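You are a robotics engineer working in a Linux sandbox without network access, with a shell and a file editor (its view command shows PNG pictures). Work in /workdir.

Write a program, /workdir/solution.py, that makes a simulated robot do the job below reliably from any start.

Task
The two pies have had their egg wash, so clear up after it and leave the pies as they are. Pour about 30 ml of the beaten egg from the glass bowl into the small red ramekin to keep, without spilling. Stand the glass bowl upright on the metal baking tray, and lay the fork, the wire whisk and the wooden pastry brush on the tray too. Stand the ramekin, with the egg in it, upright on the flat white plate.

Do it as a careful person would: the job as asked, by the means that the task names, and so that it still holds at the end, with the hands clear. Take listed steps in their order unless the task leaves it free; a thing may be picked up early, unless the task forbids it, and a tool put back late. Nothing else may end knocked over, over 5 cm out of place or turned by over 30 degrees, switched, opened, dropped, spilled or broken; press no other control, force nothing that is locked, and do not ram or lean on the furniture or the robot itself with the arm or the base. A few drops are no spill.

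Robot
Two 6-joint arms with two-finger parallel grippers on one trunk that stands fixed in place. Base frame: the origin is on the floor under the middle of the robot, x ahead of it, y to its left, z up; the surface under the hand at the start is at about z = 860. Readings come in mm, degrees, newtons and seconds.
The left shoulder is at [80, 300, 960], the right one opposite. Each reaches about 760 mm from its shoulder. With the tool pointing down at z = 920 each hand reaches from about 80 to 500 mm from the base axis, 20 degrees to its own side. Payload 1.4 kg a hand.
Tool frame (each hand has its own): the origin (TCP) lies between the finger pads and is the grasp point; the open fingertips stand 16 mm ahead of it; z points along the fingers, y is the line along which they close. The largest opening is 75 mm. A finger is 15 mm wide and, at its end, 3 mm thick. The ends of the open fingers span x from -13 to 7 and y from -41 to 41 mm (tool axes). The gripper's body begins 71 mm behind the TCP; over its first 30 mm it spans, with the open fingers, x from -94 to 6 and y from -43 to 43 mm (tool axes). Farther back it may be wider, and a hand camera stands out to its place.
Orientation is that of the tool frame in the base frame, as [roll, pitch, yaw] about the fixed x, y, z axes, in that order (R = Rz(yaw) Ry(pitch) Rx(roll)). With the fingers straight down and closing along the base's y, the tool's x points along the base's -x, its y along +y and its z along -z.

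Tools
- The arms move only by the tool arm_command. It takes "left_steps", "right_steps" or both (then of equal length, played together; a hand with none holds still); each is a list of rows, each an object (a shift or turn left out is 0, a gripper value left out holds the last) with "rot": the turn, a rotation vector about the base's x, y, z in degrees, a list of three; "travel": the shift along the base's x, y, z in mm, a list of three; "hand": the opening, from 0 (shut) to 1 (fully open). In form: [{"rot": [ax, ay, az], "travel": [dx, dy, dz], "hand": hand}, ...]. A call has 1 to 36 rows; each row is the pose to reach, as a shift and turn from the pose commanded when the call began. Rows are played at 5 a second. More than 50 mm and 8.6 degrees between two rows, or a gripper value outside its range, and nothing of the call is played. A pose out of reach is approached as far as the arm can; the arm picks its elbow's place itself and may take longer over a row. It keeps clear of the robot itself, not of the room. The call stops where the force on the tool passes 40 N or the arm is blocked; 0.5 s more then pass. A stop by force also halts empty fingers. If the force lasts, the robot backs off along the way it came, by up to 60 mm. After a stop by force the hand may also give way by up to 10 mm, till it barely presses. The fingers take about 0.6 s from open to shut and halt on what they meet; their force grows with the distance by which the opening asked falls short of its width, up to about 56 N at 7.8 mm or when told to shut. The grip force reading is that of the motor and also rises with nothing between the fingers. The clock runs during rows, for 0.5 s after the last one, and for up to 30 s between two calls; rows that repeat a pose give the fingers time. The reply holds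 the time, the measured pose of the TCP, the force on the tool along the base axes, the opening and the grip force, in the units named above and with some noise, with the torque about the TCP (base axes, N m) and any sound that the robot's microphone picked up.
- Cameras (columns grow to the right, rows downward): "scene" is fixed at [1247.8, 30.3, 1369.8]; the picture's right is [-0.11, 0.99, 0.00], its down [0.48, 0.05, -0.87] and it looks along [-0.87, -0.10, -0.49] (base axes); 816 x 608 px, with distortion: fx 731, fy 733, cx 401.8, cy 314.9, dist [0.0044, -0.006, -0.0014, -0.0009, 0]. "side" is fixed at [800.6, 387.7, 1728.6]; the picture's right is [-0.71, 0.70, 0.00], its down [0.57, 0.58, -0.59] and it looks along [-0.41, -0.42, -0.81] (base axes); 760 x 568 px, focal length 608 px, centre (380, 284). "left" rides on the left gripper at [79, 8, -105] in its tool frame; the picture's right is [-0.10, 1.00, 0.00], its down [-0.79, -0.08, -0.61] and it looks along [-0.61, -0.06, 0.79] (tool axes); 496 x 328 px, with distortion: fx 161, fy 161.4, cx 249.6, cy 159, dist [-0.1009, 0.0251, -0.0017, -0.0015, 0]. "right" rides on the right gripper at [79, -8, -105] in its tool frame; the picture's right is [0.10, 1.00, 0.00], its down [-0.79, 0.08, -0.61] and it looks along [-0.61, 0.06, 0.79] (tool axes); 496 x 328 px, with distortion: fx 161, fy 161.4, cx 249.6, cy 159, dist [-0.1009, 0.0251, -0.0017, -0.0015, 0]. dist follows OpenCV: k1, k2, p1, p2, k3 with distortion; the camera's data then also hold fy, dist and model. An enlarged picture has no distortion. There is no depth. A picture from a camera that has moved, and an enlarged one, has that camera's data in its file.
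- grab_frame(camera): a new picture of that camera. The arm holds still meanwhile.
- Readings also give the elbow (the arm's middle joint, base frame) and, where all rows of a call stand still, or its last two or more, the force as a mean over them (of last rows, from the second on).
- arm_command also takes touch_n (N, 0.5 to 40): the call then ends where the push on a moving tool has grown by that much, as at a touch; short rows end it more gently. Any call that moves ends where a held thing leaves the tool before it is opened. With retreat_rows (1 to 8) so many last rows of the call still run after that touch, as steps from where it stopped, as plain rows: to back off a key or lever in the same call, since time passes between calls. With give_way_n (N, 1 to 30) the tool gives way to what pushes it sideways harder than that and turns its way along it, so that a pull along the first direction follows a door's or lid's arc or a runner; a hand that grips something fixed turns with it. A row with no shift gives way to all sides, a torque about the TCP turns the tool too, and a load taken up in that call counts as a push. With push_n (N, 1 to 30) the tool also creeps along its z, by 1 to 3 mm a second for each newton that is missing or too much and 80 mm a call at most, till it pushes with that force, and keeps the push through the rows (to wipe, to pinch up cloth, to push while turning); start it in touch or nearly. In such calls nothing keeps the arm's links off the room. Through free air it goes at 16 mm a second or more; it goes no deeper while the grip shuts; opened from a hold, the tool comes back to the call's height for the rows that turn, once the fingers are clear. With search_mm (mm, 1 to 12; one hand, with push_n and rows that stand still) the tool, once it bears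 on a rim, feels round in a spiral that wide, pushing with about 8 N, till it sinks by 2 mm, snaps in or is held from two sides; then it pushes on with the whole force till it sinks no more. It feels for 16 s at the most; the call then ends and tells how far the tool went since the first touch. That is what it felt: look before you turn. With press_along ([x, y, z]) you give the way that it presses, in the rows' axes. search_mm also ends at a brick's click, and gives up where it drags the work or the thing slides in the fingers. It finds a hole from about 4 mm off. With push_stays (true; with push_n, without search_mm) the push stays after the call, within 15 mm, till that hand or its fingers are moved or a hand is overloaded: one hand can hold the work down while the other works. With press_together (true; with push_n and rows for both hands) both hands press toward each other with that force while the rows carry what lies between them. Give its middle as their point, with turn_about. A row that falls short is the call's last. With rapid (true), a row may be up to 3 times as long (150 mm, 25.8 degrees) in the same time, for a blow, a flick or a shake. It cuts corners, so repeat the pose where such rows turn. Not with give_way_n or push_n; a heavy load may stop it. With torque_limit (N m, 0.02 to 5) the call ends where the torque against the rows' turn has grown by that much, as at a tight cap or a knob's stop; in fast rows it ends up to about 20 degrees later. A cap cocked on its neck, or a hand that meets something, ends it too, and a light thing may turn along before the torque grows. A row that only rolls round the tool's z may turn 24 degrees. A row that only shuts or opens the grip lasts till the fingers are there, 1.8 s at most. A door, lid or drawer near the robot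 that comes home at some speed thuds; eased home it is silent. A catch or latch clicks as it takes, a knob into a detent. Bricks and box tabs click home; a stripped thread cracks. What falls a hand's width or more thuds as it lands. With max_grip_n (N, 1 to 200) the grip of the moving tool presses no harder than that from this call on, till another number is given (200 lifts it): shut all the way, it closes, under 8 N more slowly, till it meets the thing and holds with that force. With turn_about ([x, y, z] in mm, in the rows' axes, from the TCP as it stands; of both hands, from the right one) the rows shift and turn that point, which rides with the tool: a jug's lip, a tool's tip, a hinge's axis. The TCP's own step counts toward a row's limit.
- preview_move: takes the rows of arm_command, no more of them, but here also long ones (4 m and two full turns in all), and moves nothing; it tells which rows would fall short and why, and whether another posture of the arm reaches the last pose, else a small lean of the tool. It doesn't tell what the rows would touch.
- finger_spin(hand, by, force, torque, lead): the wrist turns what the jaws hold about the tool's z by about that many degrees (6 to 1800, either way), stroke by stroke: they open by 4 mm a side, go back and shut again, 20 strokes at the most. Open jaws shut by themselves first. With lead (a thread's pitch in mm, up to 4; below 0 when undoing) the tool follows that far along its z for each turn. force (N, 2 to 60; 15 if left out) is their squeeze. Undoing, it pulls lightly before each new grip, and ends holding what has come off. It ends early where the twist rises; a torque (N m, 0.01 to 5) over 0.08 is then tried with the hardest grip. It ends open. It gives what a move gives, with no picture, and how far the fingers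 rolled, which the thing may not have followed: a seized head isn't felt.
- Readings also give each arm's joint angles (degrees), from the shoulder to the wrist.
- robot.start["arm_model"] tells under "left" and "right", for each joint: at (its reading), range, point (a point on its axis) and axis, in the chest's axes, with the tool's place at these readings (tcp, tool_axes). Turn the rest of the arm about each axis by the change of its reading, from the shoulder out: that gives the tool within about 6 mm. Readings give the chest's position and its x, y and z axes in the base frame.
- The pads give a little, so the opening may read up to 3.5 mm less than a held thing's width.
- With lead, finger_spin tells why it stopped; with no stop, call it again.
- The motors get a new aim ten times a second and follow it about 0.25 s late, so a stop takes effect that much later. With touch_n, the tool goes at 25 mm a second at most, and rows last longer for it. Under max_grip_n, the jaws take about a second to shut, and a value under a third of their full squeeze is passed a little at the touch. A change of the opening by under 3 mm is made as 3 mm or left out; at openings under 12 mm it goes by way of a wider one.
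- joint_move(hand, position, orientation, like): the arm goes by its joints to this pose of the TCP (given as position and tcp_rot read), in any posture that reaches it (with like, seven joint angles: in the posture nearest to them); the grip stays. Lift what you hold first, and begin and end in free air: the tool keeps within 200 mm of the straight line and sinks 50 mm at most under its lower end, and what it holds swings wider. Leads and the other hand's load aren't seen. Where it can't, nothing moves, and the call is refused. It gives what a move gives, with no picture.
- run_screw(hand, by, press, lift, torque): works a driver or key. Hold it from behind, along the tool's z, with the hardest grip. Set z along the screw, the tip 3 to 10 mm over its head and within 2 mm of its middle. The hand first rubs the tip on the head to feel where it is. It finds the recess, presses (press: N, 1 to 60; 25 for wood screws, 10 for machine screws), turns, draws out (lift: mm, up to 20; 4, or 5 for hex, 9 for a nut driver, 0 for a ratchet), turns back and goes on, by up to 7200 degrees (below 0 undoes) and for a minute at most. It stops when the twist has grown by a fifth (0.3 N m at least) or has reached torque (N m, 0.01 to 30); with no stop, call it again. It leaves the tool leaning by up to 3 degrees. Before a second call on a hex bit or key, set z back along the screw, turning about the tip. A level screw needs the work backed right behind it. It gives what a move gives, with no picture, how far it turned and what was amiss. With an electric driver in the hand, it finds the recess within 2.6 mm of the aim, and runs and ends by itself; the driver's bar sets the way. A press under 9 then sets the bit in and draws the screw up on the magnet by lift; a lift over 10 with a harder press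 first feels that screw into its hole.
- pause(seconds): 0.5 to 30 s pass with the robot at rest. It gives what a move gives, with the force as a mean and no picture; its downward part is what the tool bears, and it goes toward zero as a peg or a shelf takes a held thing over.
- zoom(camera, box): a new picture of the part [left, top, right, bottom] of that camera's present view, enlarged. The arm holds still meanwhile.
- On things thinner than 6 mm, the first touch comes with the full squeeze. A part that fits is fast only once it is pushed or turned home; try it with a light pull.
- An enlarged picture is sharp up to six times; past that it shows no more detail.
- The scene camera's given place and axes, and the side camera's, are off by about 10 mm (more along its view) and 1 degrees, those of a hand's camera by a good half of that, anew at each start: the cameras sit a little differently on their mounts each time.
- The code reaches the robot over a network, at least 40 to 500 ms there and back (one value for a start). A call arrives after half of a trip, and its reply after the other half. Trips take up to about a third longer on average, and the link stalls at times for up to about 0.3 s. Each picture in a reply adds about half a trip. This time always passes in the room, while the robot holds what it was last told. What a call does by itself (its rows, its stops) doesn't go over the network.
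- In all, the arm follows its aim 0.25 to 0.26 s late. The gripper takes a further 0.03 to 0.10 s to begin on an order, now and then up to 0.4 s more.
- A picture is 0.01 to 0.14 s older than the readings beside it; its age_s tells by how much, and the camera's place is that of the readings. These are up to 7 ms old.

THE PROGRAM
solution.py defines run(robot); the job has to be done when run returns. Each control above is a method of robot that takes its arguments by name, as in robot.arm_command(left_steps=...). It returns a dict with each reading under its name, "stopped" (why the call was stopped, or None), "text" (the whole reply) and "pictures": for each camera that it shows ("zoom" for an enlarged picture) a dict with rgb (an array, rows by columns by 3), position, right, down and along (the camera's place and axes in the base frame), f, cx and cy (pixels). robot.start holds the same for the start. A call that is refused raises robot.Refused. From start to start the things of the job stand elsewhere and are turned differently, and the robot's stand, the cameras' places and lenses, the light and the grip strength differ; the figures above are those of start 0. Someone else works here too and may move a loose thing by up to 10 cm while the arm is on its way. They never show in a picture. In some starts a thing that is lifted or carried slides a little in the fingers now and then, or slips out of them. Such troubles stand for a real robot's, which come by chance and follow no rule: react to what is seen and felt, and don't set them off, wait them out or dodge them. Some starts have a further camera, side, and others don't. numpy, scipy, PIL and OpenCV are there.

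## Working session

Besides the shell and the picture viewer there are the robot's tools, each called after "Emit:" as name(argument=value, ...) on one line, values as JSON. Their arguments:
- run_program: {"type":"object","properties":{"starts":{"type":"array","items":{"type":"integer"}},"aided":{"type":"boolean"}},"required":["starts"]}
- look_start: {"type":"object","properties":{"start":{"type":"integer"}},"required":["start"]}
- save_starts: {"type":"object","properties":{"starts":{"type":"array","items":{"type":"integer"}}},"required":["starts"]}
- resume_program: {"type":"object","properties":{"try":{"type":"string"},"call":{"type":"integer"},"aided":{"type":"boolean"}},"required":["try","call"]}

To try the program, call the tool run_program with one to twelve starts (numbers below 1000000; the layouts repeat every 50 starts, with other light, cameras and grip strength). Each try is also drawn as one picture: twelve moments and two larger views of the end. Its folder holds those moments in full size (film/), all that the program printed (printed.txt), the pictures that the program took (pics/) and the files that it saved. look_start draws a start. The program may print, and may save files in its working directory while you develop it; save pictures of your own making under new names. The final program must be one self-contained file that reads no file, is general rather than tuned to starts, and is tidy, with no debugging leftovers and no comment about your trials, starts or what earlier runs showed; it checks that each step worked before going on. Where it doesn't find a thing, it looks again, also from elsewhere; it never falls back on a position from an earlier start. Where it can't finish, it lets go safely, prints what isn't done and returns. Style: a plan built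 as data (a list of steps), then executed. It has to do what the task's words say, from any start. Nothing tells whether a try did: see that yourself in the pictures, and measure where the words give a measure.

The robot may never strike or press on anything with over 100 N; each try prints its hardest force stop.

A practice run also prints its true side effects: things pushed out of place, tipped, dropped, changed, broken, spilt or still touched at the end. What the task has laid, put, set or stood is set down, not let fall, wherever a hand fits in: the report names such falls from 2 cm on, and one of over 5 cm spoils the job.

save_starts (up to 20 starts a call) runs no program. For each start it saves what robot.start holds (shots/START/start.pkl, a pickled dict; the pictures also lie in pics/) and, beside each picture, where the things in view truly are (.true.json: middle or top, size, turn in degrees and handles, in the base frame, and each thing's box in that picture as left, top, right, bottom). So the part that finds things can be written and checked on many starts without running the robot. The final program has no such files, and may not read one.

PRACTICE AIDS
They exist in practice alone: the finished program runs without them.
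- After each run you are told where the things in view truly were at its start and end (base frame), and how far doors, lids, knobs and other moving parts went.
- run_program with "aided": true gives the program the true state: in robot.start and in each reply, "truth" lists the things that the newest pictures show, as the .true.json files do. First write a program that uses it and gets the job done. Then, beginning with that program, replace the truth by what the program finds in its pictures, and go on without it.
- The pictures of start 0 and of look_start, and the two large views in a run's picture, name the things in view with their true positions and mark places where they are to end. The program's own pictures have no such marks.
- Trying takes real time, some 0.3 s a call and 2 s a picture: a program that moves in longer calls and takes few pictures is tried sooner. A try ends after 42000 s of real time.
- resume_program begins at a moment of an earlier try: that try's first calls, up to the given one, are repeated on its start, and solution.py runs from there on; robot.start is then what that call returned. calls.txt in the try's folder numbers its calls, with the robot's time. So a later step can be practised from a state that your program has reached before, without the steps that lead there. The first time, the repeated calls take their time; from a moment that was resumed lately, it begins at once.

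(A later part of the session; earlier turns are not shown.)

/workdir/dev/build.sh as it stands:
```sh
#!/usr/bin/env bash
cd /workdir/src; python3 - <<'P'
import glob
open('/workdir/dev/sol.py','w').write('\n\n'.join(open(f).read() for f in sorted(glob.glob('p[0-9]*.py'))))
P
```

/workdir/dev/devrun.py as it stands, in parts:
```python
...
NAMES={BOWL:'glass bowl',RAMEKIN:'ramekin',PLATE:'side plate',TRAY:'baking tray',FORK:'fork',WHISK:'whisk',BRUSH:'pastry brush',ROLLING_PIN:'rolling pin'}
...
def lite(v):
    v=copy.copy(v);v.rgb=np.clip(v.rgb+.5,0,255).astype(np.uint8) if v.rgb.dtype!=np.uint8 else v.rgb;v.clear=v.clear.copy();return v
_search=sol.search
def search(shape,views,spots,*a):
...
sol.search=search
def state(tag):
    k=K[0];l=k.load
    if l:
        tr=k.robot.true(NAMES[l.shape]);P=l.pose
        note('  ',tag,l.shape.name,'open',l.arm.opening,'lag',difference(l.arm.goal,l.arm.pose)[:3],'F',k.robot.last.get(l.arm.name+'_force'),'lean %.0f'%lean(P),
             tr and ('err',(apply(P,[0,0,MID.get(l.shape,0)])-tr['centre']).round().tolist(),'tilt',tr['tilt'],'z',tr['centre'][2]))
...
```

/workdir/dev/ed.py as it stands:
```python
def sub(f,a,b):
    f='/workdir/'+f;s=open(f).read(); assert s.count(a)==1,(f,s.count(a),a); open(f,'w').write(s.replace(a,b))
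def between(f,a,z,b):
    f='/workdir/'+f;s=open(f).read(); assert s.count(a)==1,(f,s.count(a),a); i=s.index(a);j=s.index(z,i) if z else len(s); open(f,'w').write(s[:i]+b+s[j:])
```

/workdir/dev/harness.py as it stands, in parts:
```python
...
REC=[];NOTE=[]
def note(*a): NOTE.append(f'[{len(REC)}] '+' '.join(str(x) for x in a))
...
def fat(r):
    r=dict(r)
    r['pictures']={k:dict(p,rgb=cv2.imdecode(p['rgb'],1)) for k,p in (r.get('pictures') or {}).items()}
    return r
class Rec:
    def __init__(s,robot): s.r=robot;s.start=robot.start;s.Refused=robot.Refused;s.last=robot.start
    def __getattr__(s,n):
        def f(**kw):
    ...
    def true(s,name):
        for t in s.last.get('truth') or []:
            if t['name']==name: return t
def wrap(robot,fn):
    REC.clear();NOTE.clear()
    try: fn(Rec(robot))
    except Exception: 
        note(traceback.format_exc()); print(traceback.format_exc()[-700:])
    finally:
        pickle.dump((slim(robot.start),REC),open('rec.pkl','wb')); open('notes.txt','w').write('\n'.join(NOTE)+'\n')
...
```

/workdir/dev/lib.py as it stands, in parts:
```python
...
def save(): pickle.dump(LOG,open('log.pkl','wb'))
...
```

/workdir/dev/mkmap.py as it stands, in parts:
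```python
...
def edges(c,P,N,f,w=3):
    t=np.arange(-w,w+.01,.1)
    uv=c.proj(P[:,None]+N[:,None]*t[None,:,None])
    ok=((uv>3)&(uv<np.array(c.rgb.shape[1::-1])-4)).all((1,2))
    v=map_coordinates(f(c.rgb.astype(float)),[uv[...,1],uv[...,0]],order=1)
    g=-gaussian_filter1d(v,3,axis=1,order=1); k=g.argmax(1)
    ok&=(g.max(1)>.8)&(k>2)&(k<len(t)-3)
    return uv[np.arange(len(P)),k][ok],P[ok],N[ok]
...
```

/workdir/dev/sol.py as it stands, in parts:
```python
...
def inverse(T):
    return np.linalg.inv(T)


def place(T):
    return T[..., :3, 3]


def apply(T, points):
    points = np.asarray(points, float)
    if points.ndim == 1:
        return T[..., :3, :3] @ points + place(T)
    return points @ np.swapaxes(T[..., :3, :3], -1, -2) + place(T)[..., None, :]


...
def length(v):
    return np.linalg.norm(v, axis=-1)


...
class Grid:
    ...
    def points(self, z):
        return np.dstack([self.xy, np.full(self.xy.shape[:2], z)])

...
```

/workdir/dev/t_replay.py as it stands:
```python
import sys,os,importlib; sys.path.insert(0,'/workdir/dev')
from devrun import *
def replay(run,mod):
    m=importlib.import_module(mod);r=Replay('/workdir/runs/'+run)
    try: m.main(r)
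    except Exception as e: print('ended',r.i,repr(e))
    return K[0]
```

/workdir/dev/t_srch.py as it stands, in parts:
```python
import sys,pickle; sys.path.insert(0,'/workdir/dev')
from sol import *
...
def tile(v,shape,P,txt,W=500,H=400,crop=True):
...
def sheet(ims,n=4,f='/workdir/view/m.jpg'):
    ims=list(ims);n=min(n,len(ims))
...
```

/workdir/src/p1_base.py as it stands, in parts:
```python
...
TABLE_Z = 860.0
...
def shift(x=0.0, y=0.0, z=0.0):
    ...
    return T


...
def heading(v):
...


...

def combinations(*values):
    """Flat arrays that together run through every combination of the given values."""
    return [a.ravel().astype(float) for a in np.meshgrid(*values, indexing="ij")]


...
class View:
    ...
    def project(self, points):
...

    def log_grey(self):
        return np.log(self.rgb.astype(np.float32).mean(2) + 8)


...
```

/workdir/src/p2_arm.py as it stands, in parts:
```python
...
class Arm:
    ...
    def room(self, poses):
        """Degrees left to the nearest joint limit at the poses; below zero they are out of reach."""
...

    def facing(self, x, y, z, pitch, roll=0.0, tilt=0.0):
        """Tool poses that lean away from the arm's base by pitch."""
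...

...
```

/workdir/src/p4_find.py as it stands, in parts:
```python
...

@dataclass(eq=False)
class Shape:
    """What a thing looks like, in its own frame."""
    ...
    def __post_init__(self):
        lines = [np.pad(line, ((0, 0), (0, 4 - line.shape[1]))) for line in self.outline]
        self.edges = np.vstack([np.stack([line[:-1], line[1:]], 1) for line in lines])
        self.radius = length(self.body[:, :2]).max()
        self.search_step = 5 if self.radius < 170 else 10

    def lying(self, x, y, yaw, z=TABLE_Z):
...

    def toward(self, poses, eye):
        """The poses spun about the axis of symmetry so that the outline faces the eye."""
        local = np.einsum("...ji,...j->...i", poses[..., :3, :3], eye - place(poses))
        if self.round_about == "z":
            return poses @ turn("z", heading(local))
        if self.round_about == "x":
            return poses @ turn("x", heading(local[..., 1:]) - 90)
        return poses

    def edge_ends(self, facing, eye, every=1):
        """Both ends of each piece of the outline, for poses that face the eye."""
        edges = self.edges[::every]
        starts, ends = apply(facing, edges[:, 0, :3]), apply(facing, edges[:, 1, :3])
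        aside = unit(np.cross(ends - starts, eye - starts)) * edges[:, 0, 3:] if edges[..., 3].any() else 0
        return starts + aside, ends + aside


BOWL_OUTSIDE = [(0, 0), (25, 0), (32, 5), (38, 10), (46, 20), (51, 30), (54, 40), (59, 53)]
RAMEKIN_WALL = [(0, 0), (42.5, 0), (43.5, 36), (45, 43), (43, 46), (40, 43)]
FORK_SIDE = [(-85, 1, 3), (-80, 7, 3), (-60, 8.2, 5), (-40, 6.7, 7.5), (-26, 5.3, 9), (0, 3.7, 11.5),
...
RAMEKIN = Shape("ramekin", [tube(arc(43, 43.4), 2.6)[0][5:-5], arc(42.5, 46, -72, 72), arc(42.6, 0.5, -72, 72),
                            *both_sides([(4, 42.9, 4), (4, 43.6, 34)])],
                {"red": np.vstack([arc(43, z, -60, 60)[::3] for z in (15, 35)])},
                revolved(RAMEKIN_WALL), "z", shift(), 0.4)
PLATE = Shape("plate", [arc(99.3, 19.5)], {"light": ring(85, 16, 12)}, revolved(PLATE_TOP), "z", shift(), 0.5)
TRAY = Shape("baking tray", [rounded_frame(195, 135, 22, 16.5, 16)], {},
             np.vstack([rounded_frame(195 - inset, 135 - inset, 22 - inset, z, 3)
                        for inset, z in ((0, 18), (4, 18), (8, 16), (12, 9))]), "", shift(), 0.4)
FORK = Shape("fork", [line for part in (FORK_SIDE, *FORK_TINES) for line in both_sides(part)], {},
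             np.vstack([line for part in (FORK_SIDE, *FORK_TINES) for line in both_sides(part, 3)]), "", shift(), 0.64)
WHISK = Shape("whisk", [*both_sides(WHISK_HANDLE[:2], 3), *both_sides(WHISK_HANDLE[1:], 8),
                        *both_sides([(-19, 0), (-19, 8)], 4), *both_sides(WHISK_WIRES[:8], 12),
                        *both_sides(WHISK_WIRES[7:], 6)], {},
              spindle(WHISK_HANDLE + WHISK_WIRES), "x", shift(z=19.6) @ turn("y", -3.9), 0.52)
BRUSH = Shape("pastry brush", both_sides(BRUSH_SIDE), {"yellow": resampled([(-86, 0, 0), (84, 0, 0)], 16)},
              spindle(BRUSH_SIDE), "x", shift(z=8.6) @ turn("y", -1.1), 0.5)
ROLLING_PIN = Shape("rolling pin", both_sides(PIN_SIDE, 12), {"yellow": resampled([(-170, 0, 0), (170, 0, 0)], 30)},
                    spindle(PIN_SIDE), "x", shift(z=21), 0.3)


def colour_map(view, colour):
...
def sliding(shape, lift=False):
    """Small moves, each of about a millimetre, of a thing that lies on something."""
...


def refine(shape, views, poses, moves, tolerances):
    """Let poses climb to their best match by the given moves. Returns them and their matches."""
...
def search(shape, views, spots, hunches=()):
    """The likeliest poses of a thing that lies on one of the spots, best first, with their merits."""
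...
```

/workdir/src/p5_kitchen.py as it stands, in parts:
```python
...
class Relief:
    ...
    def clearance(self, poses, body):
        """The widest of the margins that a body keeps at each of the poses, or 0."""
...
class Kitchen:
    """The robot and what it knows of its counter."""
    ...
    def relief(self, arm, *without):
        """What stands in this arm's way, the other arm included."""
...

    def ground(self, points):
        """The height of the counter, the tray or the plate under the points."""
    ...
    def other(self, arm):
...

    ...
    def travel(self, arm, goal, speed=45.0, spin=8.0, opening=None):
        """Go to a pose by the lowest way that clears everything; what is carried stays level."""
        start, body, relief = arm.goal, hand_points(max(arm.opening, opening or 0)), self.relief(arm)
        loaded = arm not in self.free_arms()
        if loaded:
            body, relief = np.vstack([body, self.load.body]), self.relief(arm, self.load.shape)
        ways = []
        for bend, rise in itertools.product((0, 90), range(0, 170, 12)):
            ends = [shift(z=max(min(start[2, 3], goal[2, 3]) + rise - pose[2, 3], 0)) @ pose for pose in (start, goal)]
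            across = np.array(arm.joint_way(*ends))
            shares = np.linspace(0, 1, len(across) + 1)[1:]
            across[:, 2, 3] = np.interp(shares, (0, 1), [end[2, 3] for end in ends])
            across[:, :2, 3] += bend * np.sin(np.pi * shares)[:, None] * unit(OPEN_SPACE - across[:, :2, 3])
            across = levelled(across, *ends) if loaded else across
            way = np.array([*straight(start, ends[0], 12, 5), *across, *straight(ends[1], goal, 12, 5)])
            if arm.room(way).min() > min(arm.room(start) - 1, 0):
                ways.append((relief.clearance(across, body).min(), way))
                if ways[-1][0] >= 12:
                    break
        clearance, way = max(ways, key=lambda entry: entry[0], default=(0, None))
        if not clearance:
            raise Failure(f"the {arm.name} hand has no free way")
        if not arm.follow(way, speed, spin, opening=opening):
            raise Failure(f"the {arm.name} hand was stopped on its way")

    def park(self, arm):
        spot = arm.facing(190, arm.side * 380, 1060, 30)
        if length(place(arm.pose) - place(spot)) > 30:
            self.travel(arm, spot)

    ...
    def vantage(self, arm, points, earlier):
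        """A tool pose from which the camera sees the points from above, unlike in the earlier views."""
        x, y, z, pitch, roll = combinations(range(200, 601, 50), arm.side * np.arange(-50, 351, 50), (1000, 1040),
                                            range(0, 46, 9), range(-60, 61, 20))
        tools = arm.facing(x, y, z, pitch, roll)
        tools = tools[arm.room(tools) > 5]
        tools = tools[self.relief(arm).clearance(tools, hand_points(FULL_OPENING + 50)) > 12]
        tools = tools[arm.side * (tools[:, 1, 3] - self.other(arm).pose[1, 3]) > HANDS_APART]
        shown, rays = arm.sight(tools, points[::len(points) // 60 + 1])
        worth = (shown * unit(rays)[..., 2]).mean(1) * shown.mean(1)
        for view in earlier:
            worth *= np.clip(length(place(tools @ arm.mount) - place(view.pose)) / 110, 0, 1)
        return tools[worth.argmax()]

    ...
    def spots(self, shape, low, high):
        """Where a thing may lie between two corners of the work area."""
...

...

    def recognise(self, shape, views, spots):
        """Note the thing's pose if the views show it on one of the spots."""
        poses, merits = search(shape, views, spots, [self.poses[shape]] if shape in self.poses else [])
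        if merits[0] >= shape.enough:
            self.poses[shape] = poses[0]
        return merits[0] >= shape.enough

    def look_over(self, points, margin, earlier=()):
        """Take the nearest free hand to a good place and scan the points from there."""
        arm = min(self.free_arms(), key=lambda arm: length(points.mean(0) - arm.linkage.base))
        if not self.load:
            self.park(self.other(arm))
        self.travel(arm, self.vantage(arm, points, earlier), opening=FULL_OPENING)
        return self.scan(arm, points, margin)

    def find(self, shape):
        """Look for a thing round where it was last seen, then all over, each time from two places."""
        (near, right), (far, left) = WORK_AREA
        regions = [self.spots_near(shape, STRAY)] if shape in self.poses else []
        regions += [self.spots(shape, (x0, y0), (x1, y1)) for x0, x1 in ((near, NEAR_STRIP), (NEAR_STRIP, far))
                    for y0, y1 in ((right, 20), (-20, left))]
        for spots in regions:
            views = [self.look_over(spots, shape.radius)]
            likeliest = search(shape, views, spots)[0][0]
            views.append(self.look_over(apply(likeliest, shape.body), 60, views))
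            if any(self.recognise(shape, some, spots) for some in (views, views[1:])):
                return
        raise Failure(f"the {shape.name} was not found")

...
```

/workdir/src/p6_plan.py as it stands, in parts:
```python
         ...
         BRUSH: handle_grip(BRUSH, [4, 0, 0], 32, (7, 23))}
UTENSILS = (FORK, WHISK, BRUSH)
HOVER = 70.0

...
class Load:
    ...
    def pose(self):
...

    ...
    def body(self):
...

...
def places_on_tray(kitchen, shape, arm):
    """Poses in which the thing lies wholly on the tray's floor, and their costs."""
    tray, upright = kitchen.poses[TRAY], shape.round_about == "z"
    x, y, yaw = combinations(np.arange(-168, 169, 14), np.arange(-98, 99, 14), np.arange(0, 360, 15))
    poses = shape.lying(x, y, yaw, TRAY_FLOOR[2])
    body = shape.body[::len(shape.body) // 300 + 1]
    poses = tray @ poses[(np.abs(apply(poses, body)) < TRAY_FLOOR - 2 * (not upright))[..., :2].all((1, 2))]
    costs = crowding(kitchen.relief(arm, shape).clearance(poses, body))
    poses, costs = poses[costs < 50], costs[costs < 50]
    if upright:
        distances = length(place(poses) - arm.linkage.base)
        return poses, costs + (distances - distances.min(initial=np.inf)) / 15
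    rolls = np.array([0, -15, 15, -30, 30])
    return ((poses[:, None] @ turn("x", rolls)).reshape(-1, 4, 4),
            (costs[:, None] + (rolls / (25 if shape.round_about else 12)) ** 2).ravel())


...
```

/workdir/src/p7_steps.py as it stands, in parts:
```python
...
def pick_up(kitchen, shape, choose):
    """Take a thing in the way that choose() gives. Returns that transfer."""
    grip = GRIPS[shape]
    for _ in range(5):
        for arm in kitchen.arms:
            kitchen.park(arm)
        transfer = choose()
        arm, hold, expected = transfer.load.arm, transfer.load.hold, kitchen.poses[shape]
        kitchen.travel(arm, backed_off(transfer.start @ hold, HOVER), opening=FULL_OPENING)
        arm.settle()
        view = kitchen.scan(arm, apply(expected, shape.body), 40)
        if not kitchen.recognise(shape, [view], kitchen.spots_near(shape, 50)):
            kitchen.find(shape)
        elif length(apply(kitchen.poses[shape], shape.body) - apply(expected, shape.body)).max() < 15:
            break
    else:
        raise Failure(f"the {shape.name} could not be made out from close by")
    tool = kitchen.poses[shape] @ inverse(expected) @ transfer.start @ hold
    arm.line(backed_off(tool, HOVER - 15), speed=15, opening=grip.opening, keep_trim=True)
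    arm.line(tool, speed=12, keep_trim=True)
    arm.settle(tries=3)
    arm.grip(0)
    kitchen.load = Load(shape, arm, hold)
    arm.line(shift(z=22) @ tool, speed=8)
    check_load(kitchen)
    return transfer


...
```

View /workdir/view/m.jpg

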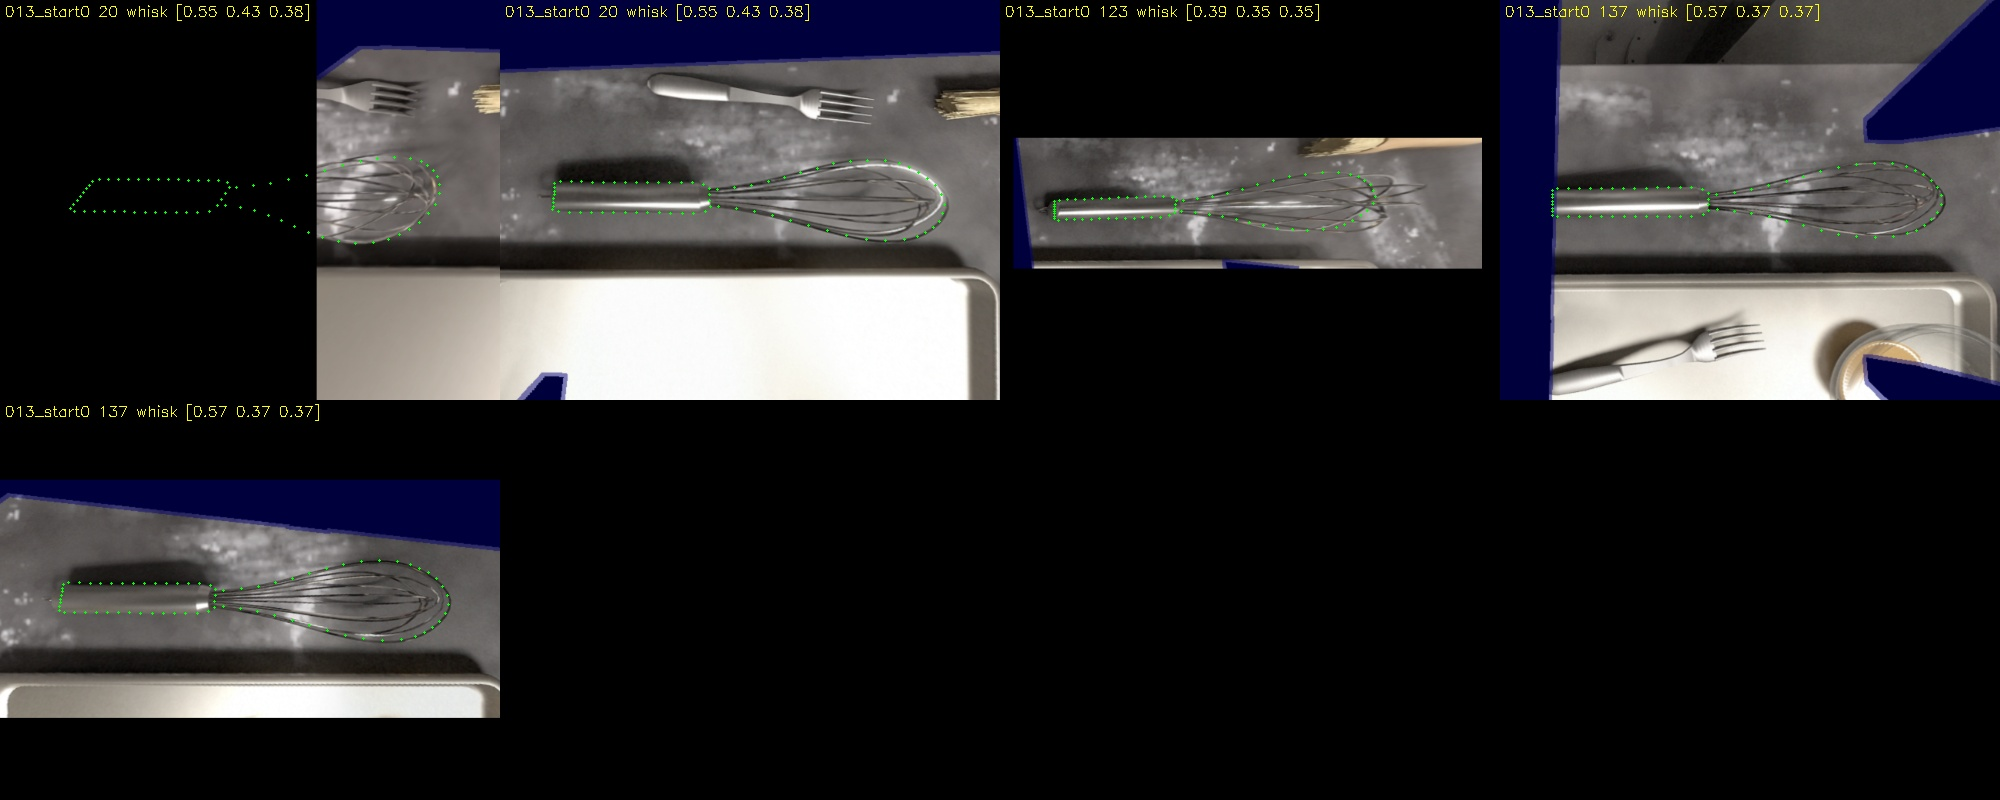

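```bash
cd /workdir && python3 - <<'P'
import sys; sys.path.insert(0,'/workdir/dev')
from ed import *
f='src/p4_find.py'
sub(f,"""        edges = self.edges[::every]
        starts, ends = apply(facing, edges[:, 0, :3]), apply(facing, edges[:, 1, :3])
""","""        edges = self.edges[::every]
        starts, ends = edges[:, 0, :3], edges[:, 1, :3]
        if self.round_about == "x":
            along, _, above = np.moveaxis(apply(inverse(facing), eye)[..., None, :] - starts, -1, 0)
            slopes = self.slopes[::every]
            starts, ends = (grazed(points, slopes[:, i] * along / above) for i, points in enumerate((starts, ends)))
        starts, ends = apply(facing, starts), apply(facing, ends)
""")
sub(f,"""        self.radius = length(""","""        run, rise = np.diff(self.edges[..., 0]), np.diff(np.abs(self.edges[..., 1]))
        self.slopes = np.tile(rise * run / (run ** 2 + 1e-6), 2)
        self.radius = length(""")
sub(f,"@dataclass(eq=False)\nclass Shape:",'''def grazed(points, sines):
    """Points beside the x axis, rolled up about it by the angles with these sines."""
    x, y, sines = np.broadcast_arrays(points[:, 0], points[:, 1], np.clip(sines, -0.8, 0.8))
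    return np.stack([x, y * np.sqrt(1 - sines ** 2), np.abs(y) * sines], -1)


@dataclass(eq=False)
class Shape:''')
P
bash dev/build.sh; python3 - <<'P'
import sys; sys.path.insert(0,'/workdir/dev')
from t_srch import *
ims=[]
for run in ('013_start0','013_start2'):
  for s in pickle.load(open(f'/workdir/runs/{run}/save.pkl','rb')):
    if s[0]=='search' and s[2]=='whisk' and s[1]<145:
        P,m=refine(WHISK,s[3],s[5],sliding(WHISK),[1.5,.7]);print(s[1],s[6].round(2),m.round(2),place(P[0]).round(1));ims.append(tile(s[3][-1],WHISK,P,str(s[1])))
sheet(ims)
P
```

```text
20 [0.55 0.43 0.38] [0.44 0.45 0.42] [ 387.8 -142.8  879.6]
123 [0.39 0.35 0.35] [0.39 0.33 0.31] [ 385.8 -134.2  879.6]
133 [0.63 0.44 0.38] [0.57 0.45 0.36] [ 387.2 -142.3  879.6]
137 [0.57 0.37 0.37] [0.57 0.37 0.36] [ 388.3 -145.6  879.6]
143 [0.39 0.35 0.35] [0.41 0.33 0.33] [ 385.7 -134.1  879.6]
20 [0.43 0.42 0.42] [0.48 0.41 0.43] [473.3 405.5 879.6]
31 [0.53 0.49 0.47] [0.53 0.49 0.47] [ 485.1 -208.2  879.6]
35 [0.58 0.49 0.48] [0.58 0.49 0.47] [ 450.4 -145.4  879.6]
143 [0.56 0.46 0.45] [0.56 0.44 0.44] [ 450.6 -147.4  879.6]
```

View /workdir/view/m.jpg

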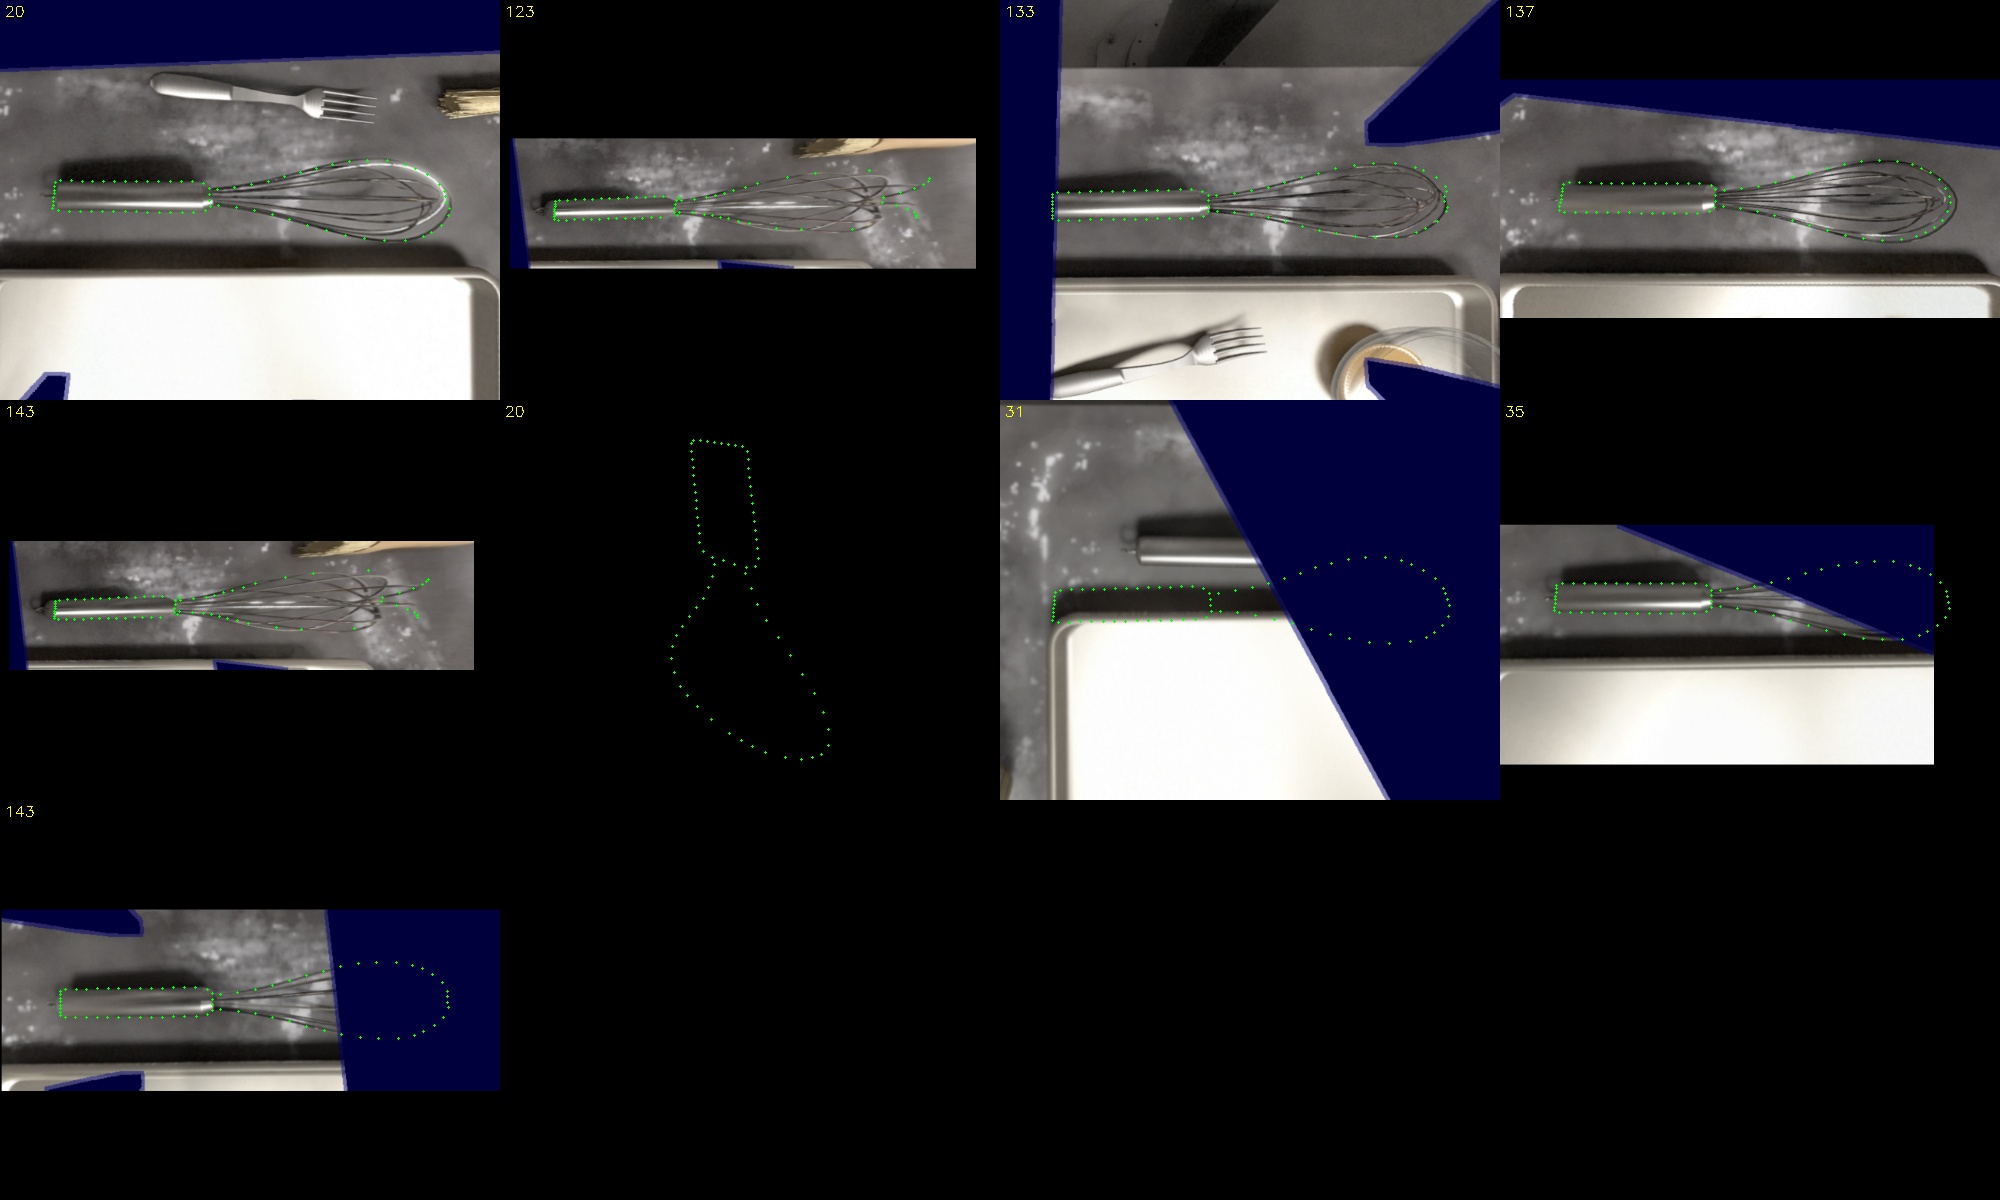

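```bash
cd /workdir && python3 - <<'P'
import sys; sys.path.insert(0,'/workdir/dev')
from ed import *
f='src/p4_find.py'
between(f,"        starts, ends = edges[:, 0, :3], edges[:, 1, :3]\n","        aside = ","        starts, ends = apply(facing, edges[:, 0, :3]), apply(facing, edges[:, 1, :3])\n")
between(f,"        run, rise = ","        self.radius = ","")
between(f,"def grazed(","@dataclass(eq=False)","")
P
bash dev/build.sh; python3 - <<'P'
import sys; sys.path.insert(0,'/workdir/dev')
from t_srch import *
ims=[]
for run in ('013_start0','013_start2'):
  for s in pickle.load(open(f'/workdir/runs/{run}/save.pkl','rb')):
    if s[0]=='search' and s[2]=='whisk' and s[1]<32:
        for v in s[3]: ims.append(tile(v,WHISK,s[5],f'{s[1]} {place(v.pose).round()}',660,450,False))
sheet(ims,3)
from t_replay import *
k=replay('013_start2','exp_all');arm=k.arms[1]
print(arm.calibration[:10])
for z in (980,1000,1040,1080):
  print(z)
  for x in (200,250,300,350,400,450,500): print(x,arm.room(arm.facing(np.full(6,x),-200.,z,np.arange(0,46,9.))).round())
P
```

```text
ended 164 Failure('the right hand has no free way')
[-0.3 -0.7 -0.3  1.5 -2.3  0.8  0.1  0.1  0.2  0.7]
980
200 [12. 17. 22. 27. 32. 28.]
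250 [13. 20. 27. 33. 40. 34.]
300 [13. 22. 30. 38. 45. 37.]
350 [12. 21. 31. 41. 51. 42.]
400 [ 8. 19. 31. 42. 47. 49.]
450 [ 0. 15. 28. 36. 42. 48.]
500 [-16.   5.  21.  29.  36.  42.]
1000
200 [ 7. 12. 18. 23. 28. 30.]
250 [ 9. 15. 22. 29. 36. 39.]
300 [ 9. 17. 25. 34. 42. 42.]
350 [ 7. 17. 27. 37. 47. 47.]
400 [ 3. 15. 26. 38. 45. 50.]
450 [-6. 10. 23. 34. 40. 45.]
500 [-18.  -3.  18.  27.  34.  40.]
1040
200 [-2.  4. 10. 16. 22. 27.]
250 [-0.  7. 14. 21. 28. 35.]
300 [-0.  8. 16. 25. 34. 42.]
350 [-3.  7. 18. 28. 38. 48.]
400 [-8.  5. 17. 28. 40. 45.]
450 [-25.  -2.  13.  27.  35.  41.]
500 [-22. -15.   5.  21.  29.  36.]
1080
200 [-11.  -5.   2.   8.  15.  22.]
250 [-10.  -2.   5.  13.  21.  28.]
300 [-10.  -2.   7.  16.  25.  35.]
350 [-14.  -3.   8.  18.  29.  40.]
400 [-26.  -7.   6.  19.  31.  40.]
450 [-28. -22.   1.  17.  29.  36.]
500 [-30. -19. -12.  11.  22.  30.]
```

View /workdir/view/m.jpg

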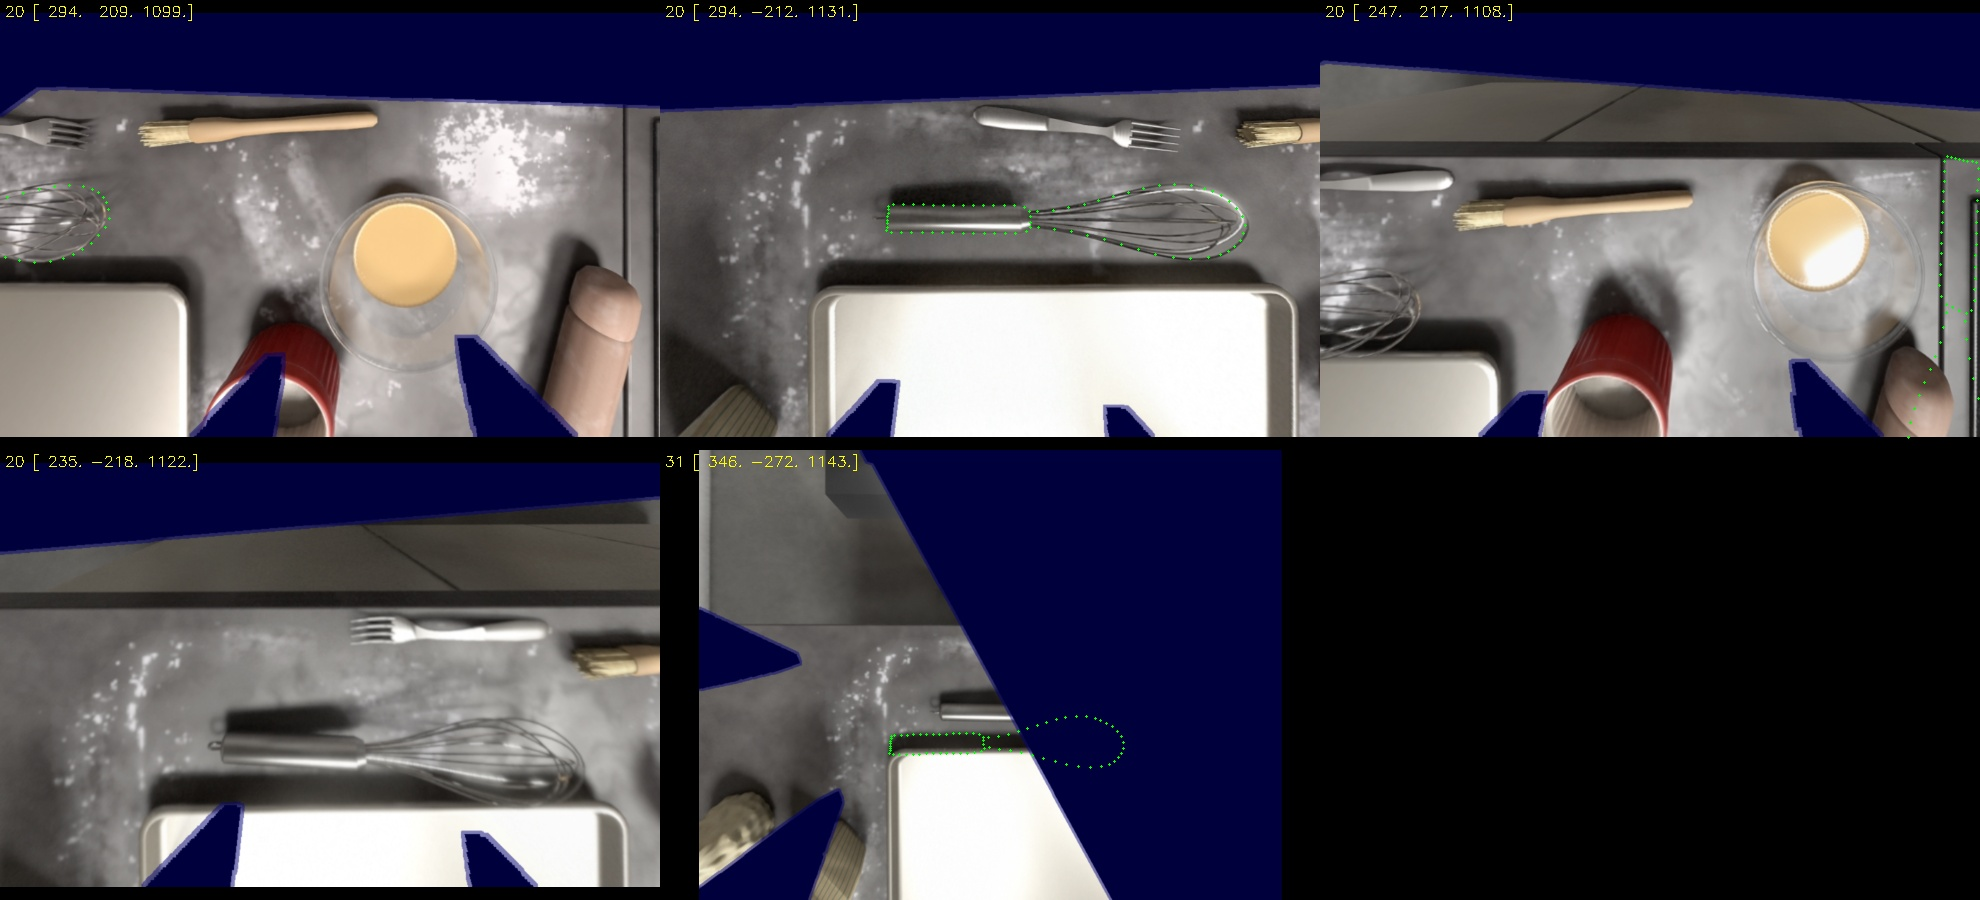

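```bash
cd /workdir && python3 - <<'P'
import sys; sys.path.insert(0,'/workdir/dev')
from ed import *
f='src/p1_base.py'
sub(f,'''def combinations(*values):''','''def some(points, count):
    return np.random.default_rng(0).permutation(points)[:count]


def combinations(*values):''')
sub(f,'''    def log_grey(self):''','''    def without(self, points, margin):
        """A copy in which all within the margin of the points counts as not seen."""
        view = copy.copy(self)
        view.clear = self.clear.copy()
        depths = (points - place(self.pose)) @ self.pose[:3, 2]
        for pixel, depth in zip(self.project(points[depths > 20]), depths[depths > 20]):
            cv2.circle(view.clear, np.round(pixel).astype(int), int(margin * self.focal[0] / depth) + 1, 0, -1)
        return view

    def log_grey(self):''')
f='src/p5_kitchen.py'
sub(f,"points[::len(points) // 60 + 1]","some(points, 80)")
sub(f,"if any(self.recognise(shape, some, spots) for some in (views, views[1:])):","if any(self.recognise(shape, chosen, spots) for chosen in (views, views[1:])):")
sub(f,"arm.facing(190, arm.side * 380, 1060, 30)","arm.facing(200, arm.side * 300, 1060, 30)")
sub(f,"itertools.product((0, 90), range(0, 170, 12))","itertools.product((0, 70, 140), range(0, 170, 12))")
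sub(f,"ways.append((relief.clearance(across, body).min(), way))","ways.append((relief.clearance(across[min(2, len(across) - 1):], body).min(), way))")
between(f,"    def recognise(self","    def look_over",'''    def candidates(self, shape, views, spots):
        """Search for a thing. The edges of other things do not count toward a utensil."""
        if shape in UTENSILS:
            others = np.vstack([apply(pose, other.body) for other, pose in self.poses.items() if other is not shape])
            views = [view.without(others, 3) for view in views]
        return search(shape, views, spots, [self.poses[shape]] if shape in self.poses else [])

    def recognise(self, shape, views, spots):
        """Note the thing's pose if the views show it on one of the spots.

        It takes less to confirm a thing in its place than to find it in a new one."""
        poses, merits = self.candidates(shape, views, spots)
        expected = shape in self.poses and shape.apart(poses[0], self.poses[shape]) < 12
        if merits[0] < shape.enough * (0.65 if expected else 1):
            return False
        self.poses[shape] = poses[0]
        return True

''')
sub('src/p6_plan.py',"UTENSILS = (FORK, WHISK, BRUSH)\n","")
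sub('src/p6_plan.py',"shape.body[::len(shape.body) // 300 + 1]","some(shape.body, 400)")
f='src/p4_find.py'
sub(f,'''"x", shift(z=21), 0.3)
''','''"x", shift(z=21), 0.3)
UTENSILS = (FORK, WHISK, BRUSH)
''')
sub(f,"    def toward(self, poses, eye):",'''    def apart(self, pose, other):
        """How far the thing moves at most between two poses, spins about its axis aside."""
        marks = np.outer([-1, 1], [self.radius * (self.round_about != "z"), 0, 0])
        return length(apply(pose, marks) - apply(other, marks)).max()

    def toward(self, poses, eye):''')
sub('src/p7_steps.py',"length(apply(kitchen.poses[shape], shape.body) - apply(expected, shape.body)).max() < 15","shape.apart(kitchen.poses[shape], expected) < 15")
between('dev/devrun.py',"_search=sol.search","def state(tag)",'''CHEAT=[os.path.exists('/workdir/cache/CHEAT')];GAUGE=np.zeros(3);TR={}
def truepose(k,shape):
    tr=k.robot.true(NAMES[shape])
    if not tr: return None
    c=np.array(tr['centre'])+GAUGE
    return shape.lying(c[0],c[1],tr['yaw'] if shape.round_about!='z' else 0,TABLE_Z if shape in(TRAY,PLATE) else float(k.ground(c)))
_cand=Kitchen.candidates
def cand(k,shape,views,spots):
    t=time.time();P,m=_cand(k,shape,views,spots);tr=k.robot.true(NAMES[shape])
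    if shape is RAMEKIN and shape not in k.poses and tr: GAUGE[:2]=(place(P[0])-tr['centre'])[:2]
    T=truepose(k,shape);e=None if T is None else (shape.apart(T,P[0]) if shape in UTENSILS else length(place(T)-place(P[0])))
    note('search',shape.name,len(views),'scene' if views[0].pose[0,3]>900 else 'hand',len(spots),m.round(2).tolist(),'' if m[0]>=shape.enough else 'LOW',place(P[0]),round(heading(P[0][:3,0])),'err',e and round(e),'WRONG' if e and e>15 else '','%.0fs'%(time.time()-t))
    SAVE.append(('search',len(REC),shape.name,[lite(v) for v in views],spots[[0,-1]],P,m,T,{s.name:p for s,p in k.poses.items()}))
    if CHEAT[0] and T is not None and shape is not ROLLING_PIN and (e>15 or m[0]<shape.enough):
        return (P[:1] if e<=15 else T[None]),np.ones(1)
    return P,m
Kitchen.candidates=cand
''')
sub('dev/harness.py','''        for t in s.last.get('truth') or []:
            if t['name']==name: return t
''','''        for r in [s.last]+[x[2] for x in REC[::-1]]+[s.start]:
            for t in r.get('truth') or []:
                if t['name']==name: return t
''')
sub('dev/harness.py',"print(traceback.format_exc()[-700:])","print(traceback.format_exc()[-120:])")
sub('dev/harness.py',"            s.last=r\n            return fat(r)","            s.last=r; REC.append((m,k,r))\n            return fat(r)")
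P
touch cache/CHEAT; bash dev/build.sh; cd dev; python3 -c "import exp_all"; du -sh ../runs/013_start0/*; df -h /workdir | tail -1
```

```text
8.0K	../runs/013_start0/calls.txt
3.1M	../runs/013_start0/film
1.3M	../runs/013_start0/film.png
8.0K	../runs/013_start0/notes.txt
39M	../runs/013_start0/pics
4.0K	../runs/013_start0/printed.txt
39M	../runs/013_start0/rec.pkl
114M	../runs/013_start0/save.pkl
4.0K	../runs/013_start0/solution.py
/dev/vda        252G  3.7G   78G   5% /
```

Emit:
run_program(starts=[0,2,3,5], aided=true)

```text
start 0: the program ran to its end; ended at 325 s after 212 calls; force stops 0; side effects: rolling pin was pushed out of place; plate was pushed out of place; picture: runs/014_start0/film.png
truly, at the start (base frame, mm): glass bowl middle [421.0, 217.0, 887.0], turned 90.0 degrees; ramekin middle [530.0, 120.0, 883.0], turned 90.0 degrees; baking sheet top [580.0, -150.0, 864.0], turned 90.0 degrees; fork middle [320.0, -127.0, 866.0], turned 83.0 degrees; whisk middle [390.0, -150.0, 887.0], turned 90.0 degrees; pastry brush middle [321.0, 101.0, 869.0], turned -87.0 degrees; side plate middle [700.0, 160.0, 870.0], turned 90.0 degrees; flour bag middle [577.0, -421.0, 946.0], turned 134.0 degrees; rolling pin middle [609.0, 330.0, 881.0], turned -15.0 degrees; baking tray middle [580.0, -150.0, 869.0], turned 90.0 degrees; dough ball middle [538.0, -533.0, 884.0]; pastry trimmings middle [662.0, -506.0, 876.0]
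truly, at the end (base frame, mm): glass bowl middle [525.0, -37.0, 891.0], turned 135.0 degrees; ramekin middle [699.0, 160.0, 894.0], turned 84.0 degrees; baking sheet top [580.0, -150.0, 864.0], turned 90.0 degrees; fork middle [595.0, -275.0, 870.0], turned 16.0 degrees; whisk middle [578.0, -126.0, 891.0], turned 44.0 degrees; pastry brush middle [582.0, -234.0, 873.0], turned -165.0 degrees; side plate middle [821.0, 203.0, 870.0], turned 91.0 degrees; flour bag middle [577.0, -421.0, 946.0], turned 134.0 degrees; dough ball middle [538.0, -533.0, 884.0]

start 2: the program ran to its end; ended at 178 s after 108 calls; force stops 0; side effects: none; picture: runs/014_start2/film.png
truly, at the start (base frame, mm): glass bowl middle [391.0, 293.0, 887.0], turned 176.0 degrees; ramekin middle [508.0, 135.0, 883.0], turned -26.0 degrees; baking sheet top [620.0, -152.0, 864.0], turned -89.0 degrees; fork middle [352.0, -92.0, 866.0], turned -90.0 degrees; whisk middle [440.0, -150.0, 887.0], turned 90.0 degrees; pastry brush middle [371.0, 101.0, 869.0], turned -87.0 degrees; side plate middle [750.0, 160.0, 870.0], turned 90.0 degrees; rolling pin middle [659.0, 330.0, 881.0], turned -15.0 degrees; flour bag middle [627.0, -421.0, 946.0], turned 134.0 degrees; baking tray middle [620.0, -152.0, 869.0], turned -89.0 degrees; dough ball middle [588.0, -533.0, 884.0]; frying pan middle [721.0, 645.0, 903.0], turned 70.0 degrees; pastry trimmings middle [712.0, -506.0, 876.0]
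truly, at the end (base frame, mm): glass bowl middle [572.0, -36.0, 891.0], turned 163.0 degrees; ramekin middle [508.0, 135.0, 883.0], turned -26.0 degrees; baking sheet top [620.0, -152.0, 864.0], turned -90.0 degrees; fork middle [393.0, -155.0, 866.0], turned -94.0 degrees; whisk middle [440.0, -150.0, 887.0], turned 90.0 degrees; pastry brush middle [371.0, 101.0, 869.0], turned -87.0 degrees; side plate middle [750.0, 160.0, 870.0], turned 90.0 degrees; baking tray middle [620.0, -152.0, 869.0], turned -90.0 degrees
ck_load
    raise Failure(f"the {kitchen.load.shape.name} is not in the hand")
sol.Failure: the fork is not in the hand

start 3: the program ran to its end; ended at 372 s after 214 calls; force stops 0; side effects: plate was pushed out of place; rolling pin was pushed out of place; picture: runs/014_start3/film.png
truly, at the start (base frame, mm): glass bowl middle [421.0, 217.0, 887.0], turned 90.0 degrees; ramekin middle [538.0, 143.0, 883.0], turned 4.0 degrees; baking sheet top [580.0, -150.0, 864.0], turned 90.0 degrees; fork middle [320.0, -135.0, 866.0], turned 90.0 degrees; whisk middle [382.0, -177.0, 887.0], turned -87.0 degrees; pastry brush middle [321.0, 101.0, 869.0], turned -87.0 degrees; side plate middle [700.0, 160.0, 870.0], turned 90.0 degrees; flour bag middle [577.0, -421.0, 946.0], turned 134.0 degrees; rolling pin middle [609.0, 330.0, 881.0], turned -15.0 degrees; baking tray middle [580.0, -150.0, 869.0], turned 90.0 degrees; dough ball middle [538.0, -533.0, 884.0]; pastry trimmings middle [662.0, -506.0, 876.0]
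truly, at the end (base frame, mm): glass bowl middle [527.0, -32.0, 891.0], turned 133.0 degrees; ramekin middle [697.0, 157.0, 883.0], turned -1.0 degrees; baking sheet top [580.0, -150.0, 864.0], turned 90.0 degrees; fork middle [526.0, -231.0, 870.0], turned -60.0 degrees; whisk middle [644.0, -167.0, 889.0], turned 89.0 degrees; pastry brush middle [585.0, -204.0, 873.0], turned 105.0 degrees; side plate middle [835.0, 196.0, 870.0], turned 107.0 degrees; flour bag middle [577.0, -421.0, 946.0], turned 134.0 degrees

start 5: the program ran to its end; ended at 327 s after 214 calls; force stops 0; side effects: rolling pin was pushed out of place; plate was pushed out of place; picture: runs/014_start5/film.png
truly, at the start (base frame, mm): glass bowl middle [421.0, 267.0, 887.0], turned 90.0 degrees; ramekin middle [530.0, 170.0, 883.0], turned 90.0 degrees; baking sheet top [580.0, -100.0, 864.0], turned 90.0 degrees; fork middle [324.0, -66.0, 866.0], turned -99.0 degrees; whisk middle [390.0, -100.0, 887.0], turned 90.0 degrees; pastry brush middle [321.0, 151.0, 869.0], turned -87.0 degrees; side plate middle [700.0, 210.0, 870.0], turned 90.0 degrees; flour bag middle [577.0, -371.0, 946.0], turned 134.0 degrees; rolling pin middle [609.0, 380.0, 881.0], turned -15.0 degrees; dough ball middle [538.0, -483.0, 884.0]; baking tray middle [580.0, -100.0, 869.0], turned 90.0 degrees; pastry trimmings middle [662.0, -456.0, 876.0]; frying pan middle [671.0, 695.0, 903.0], turned 70.0 degrees; meat pie middle [820.0, -220.0, 881.0], turned 90.0 degrees
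truly, at the end (base frame, mm): glass bowl middle [529.0, -6.0, 891.0], turned 53.0 degrees; ramekin middle [699.0, 208.0, 889.0], turned 143.0 degrees; baking sheet top [580.0, -100.0, 864.0], turned 90.0 degrees; fork middle [601.0, -242.0, 870.0], turned 180.0 degrees; whisk middle [642.0, -76.0, 889.0], turned 88.0 degrees; pastry brush middle [551.0, -117.0, 873.0], turned -136.0 degrees; side plate middle [838.0, 238.0, 870.0], turned 82.0 degrees; flour bag middle [577.0, -371.0, 946.0], turned 134.0 degrees; dough ball middle [538.0, -483.0, 884.0]
```

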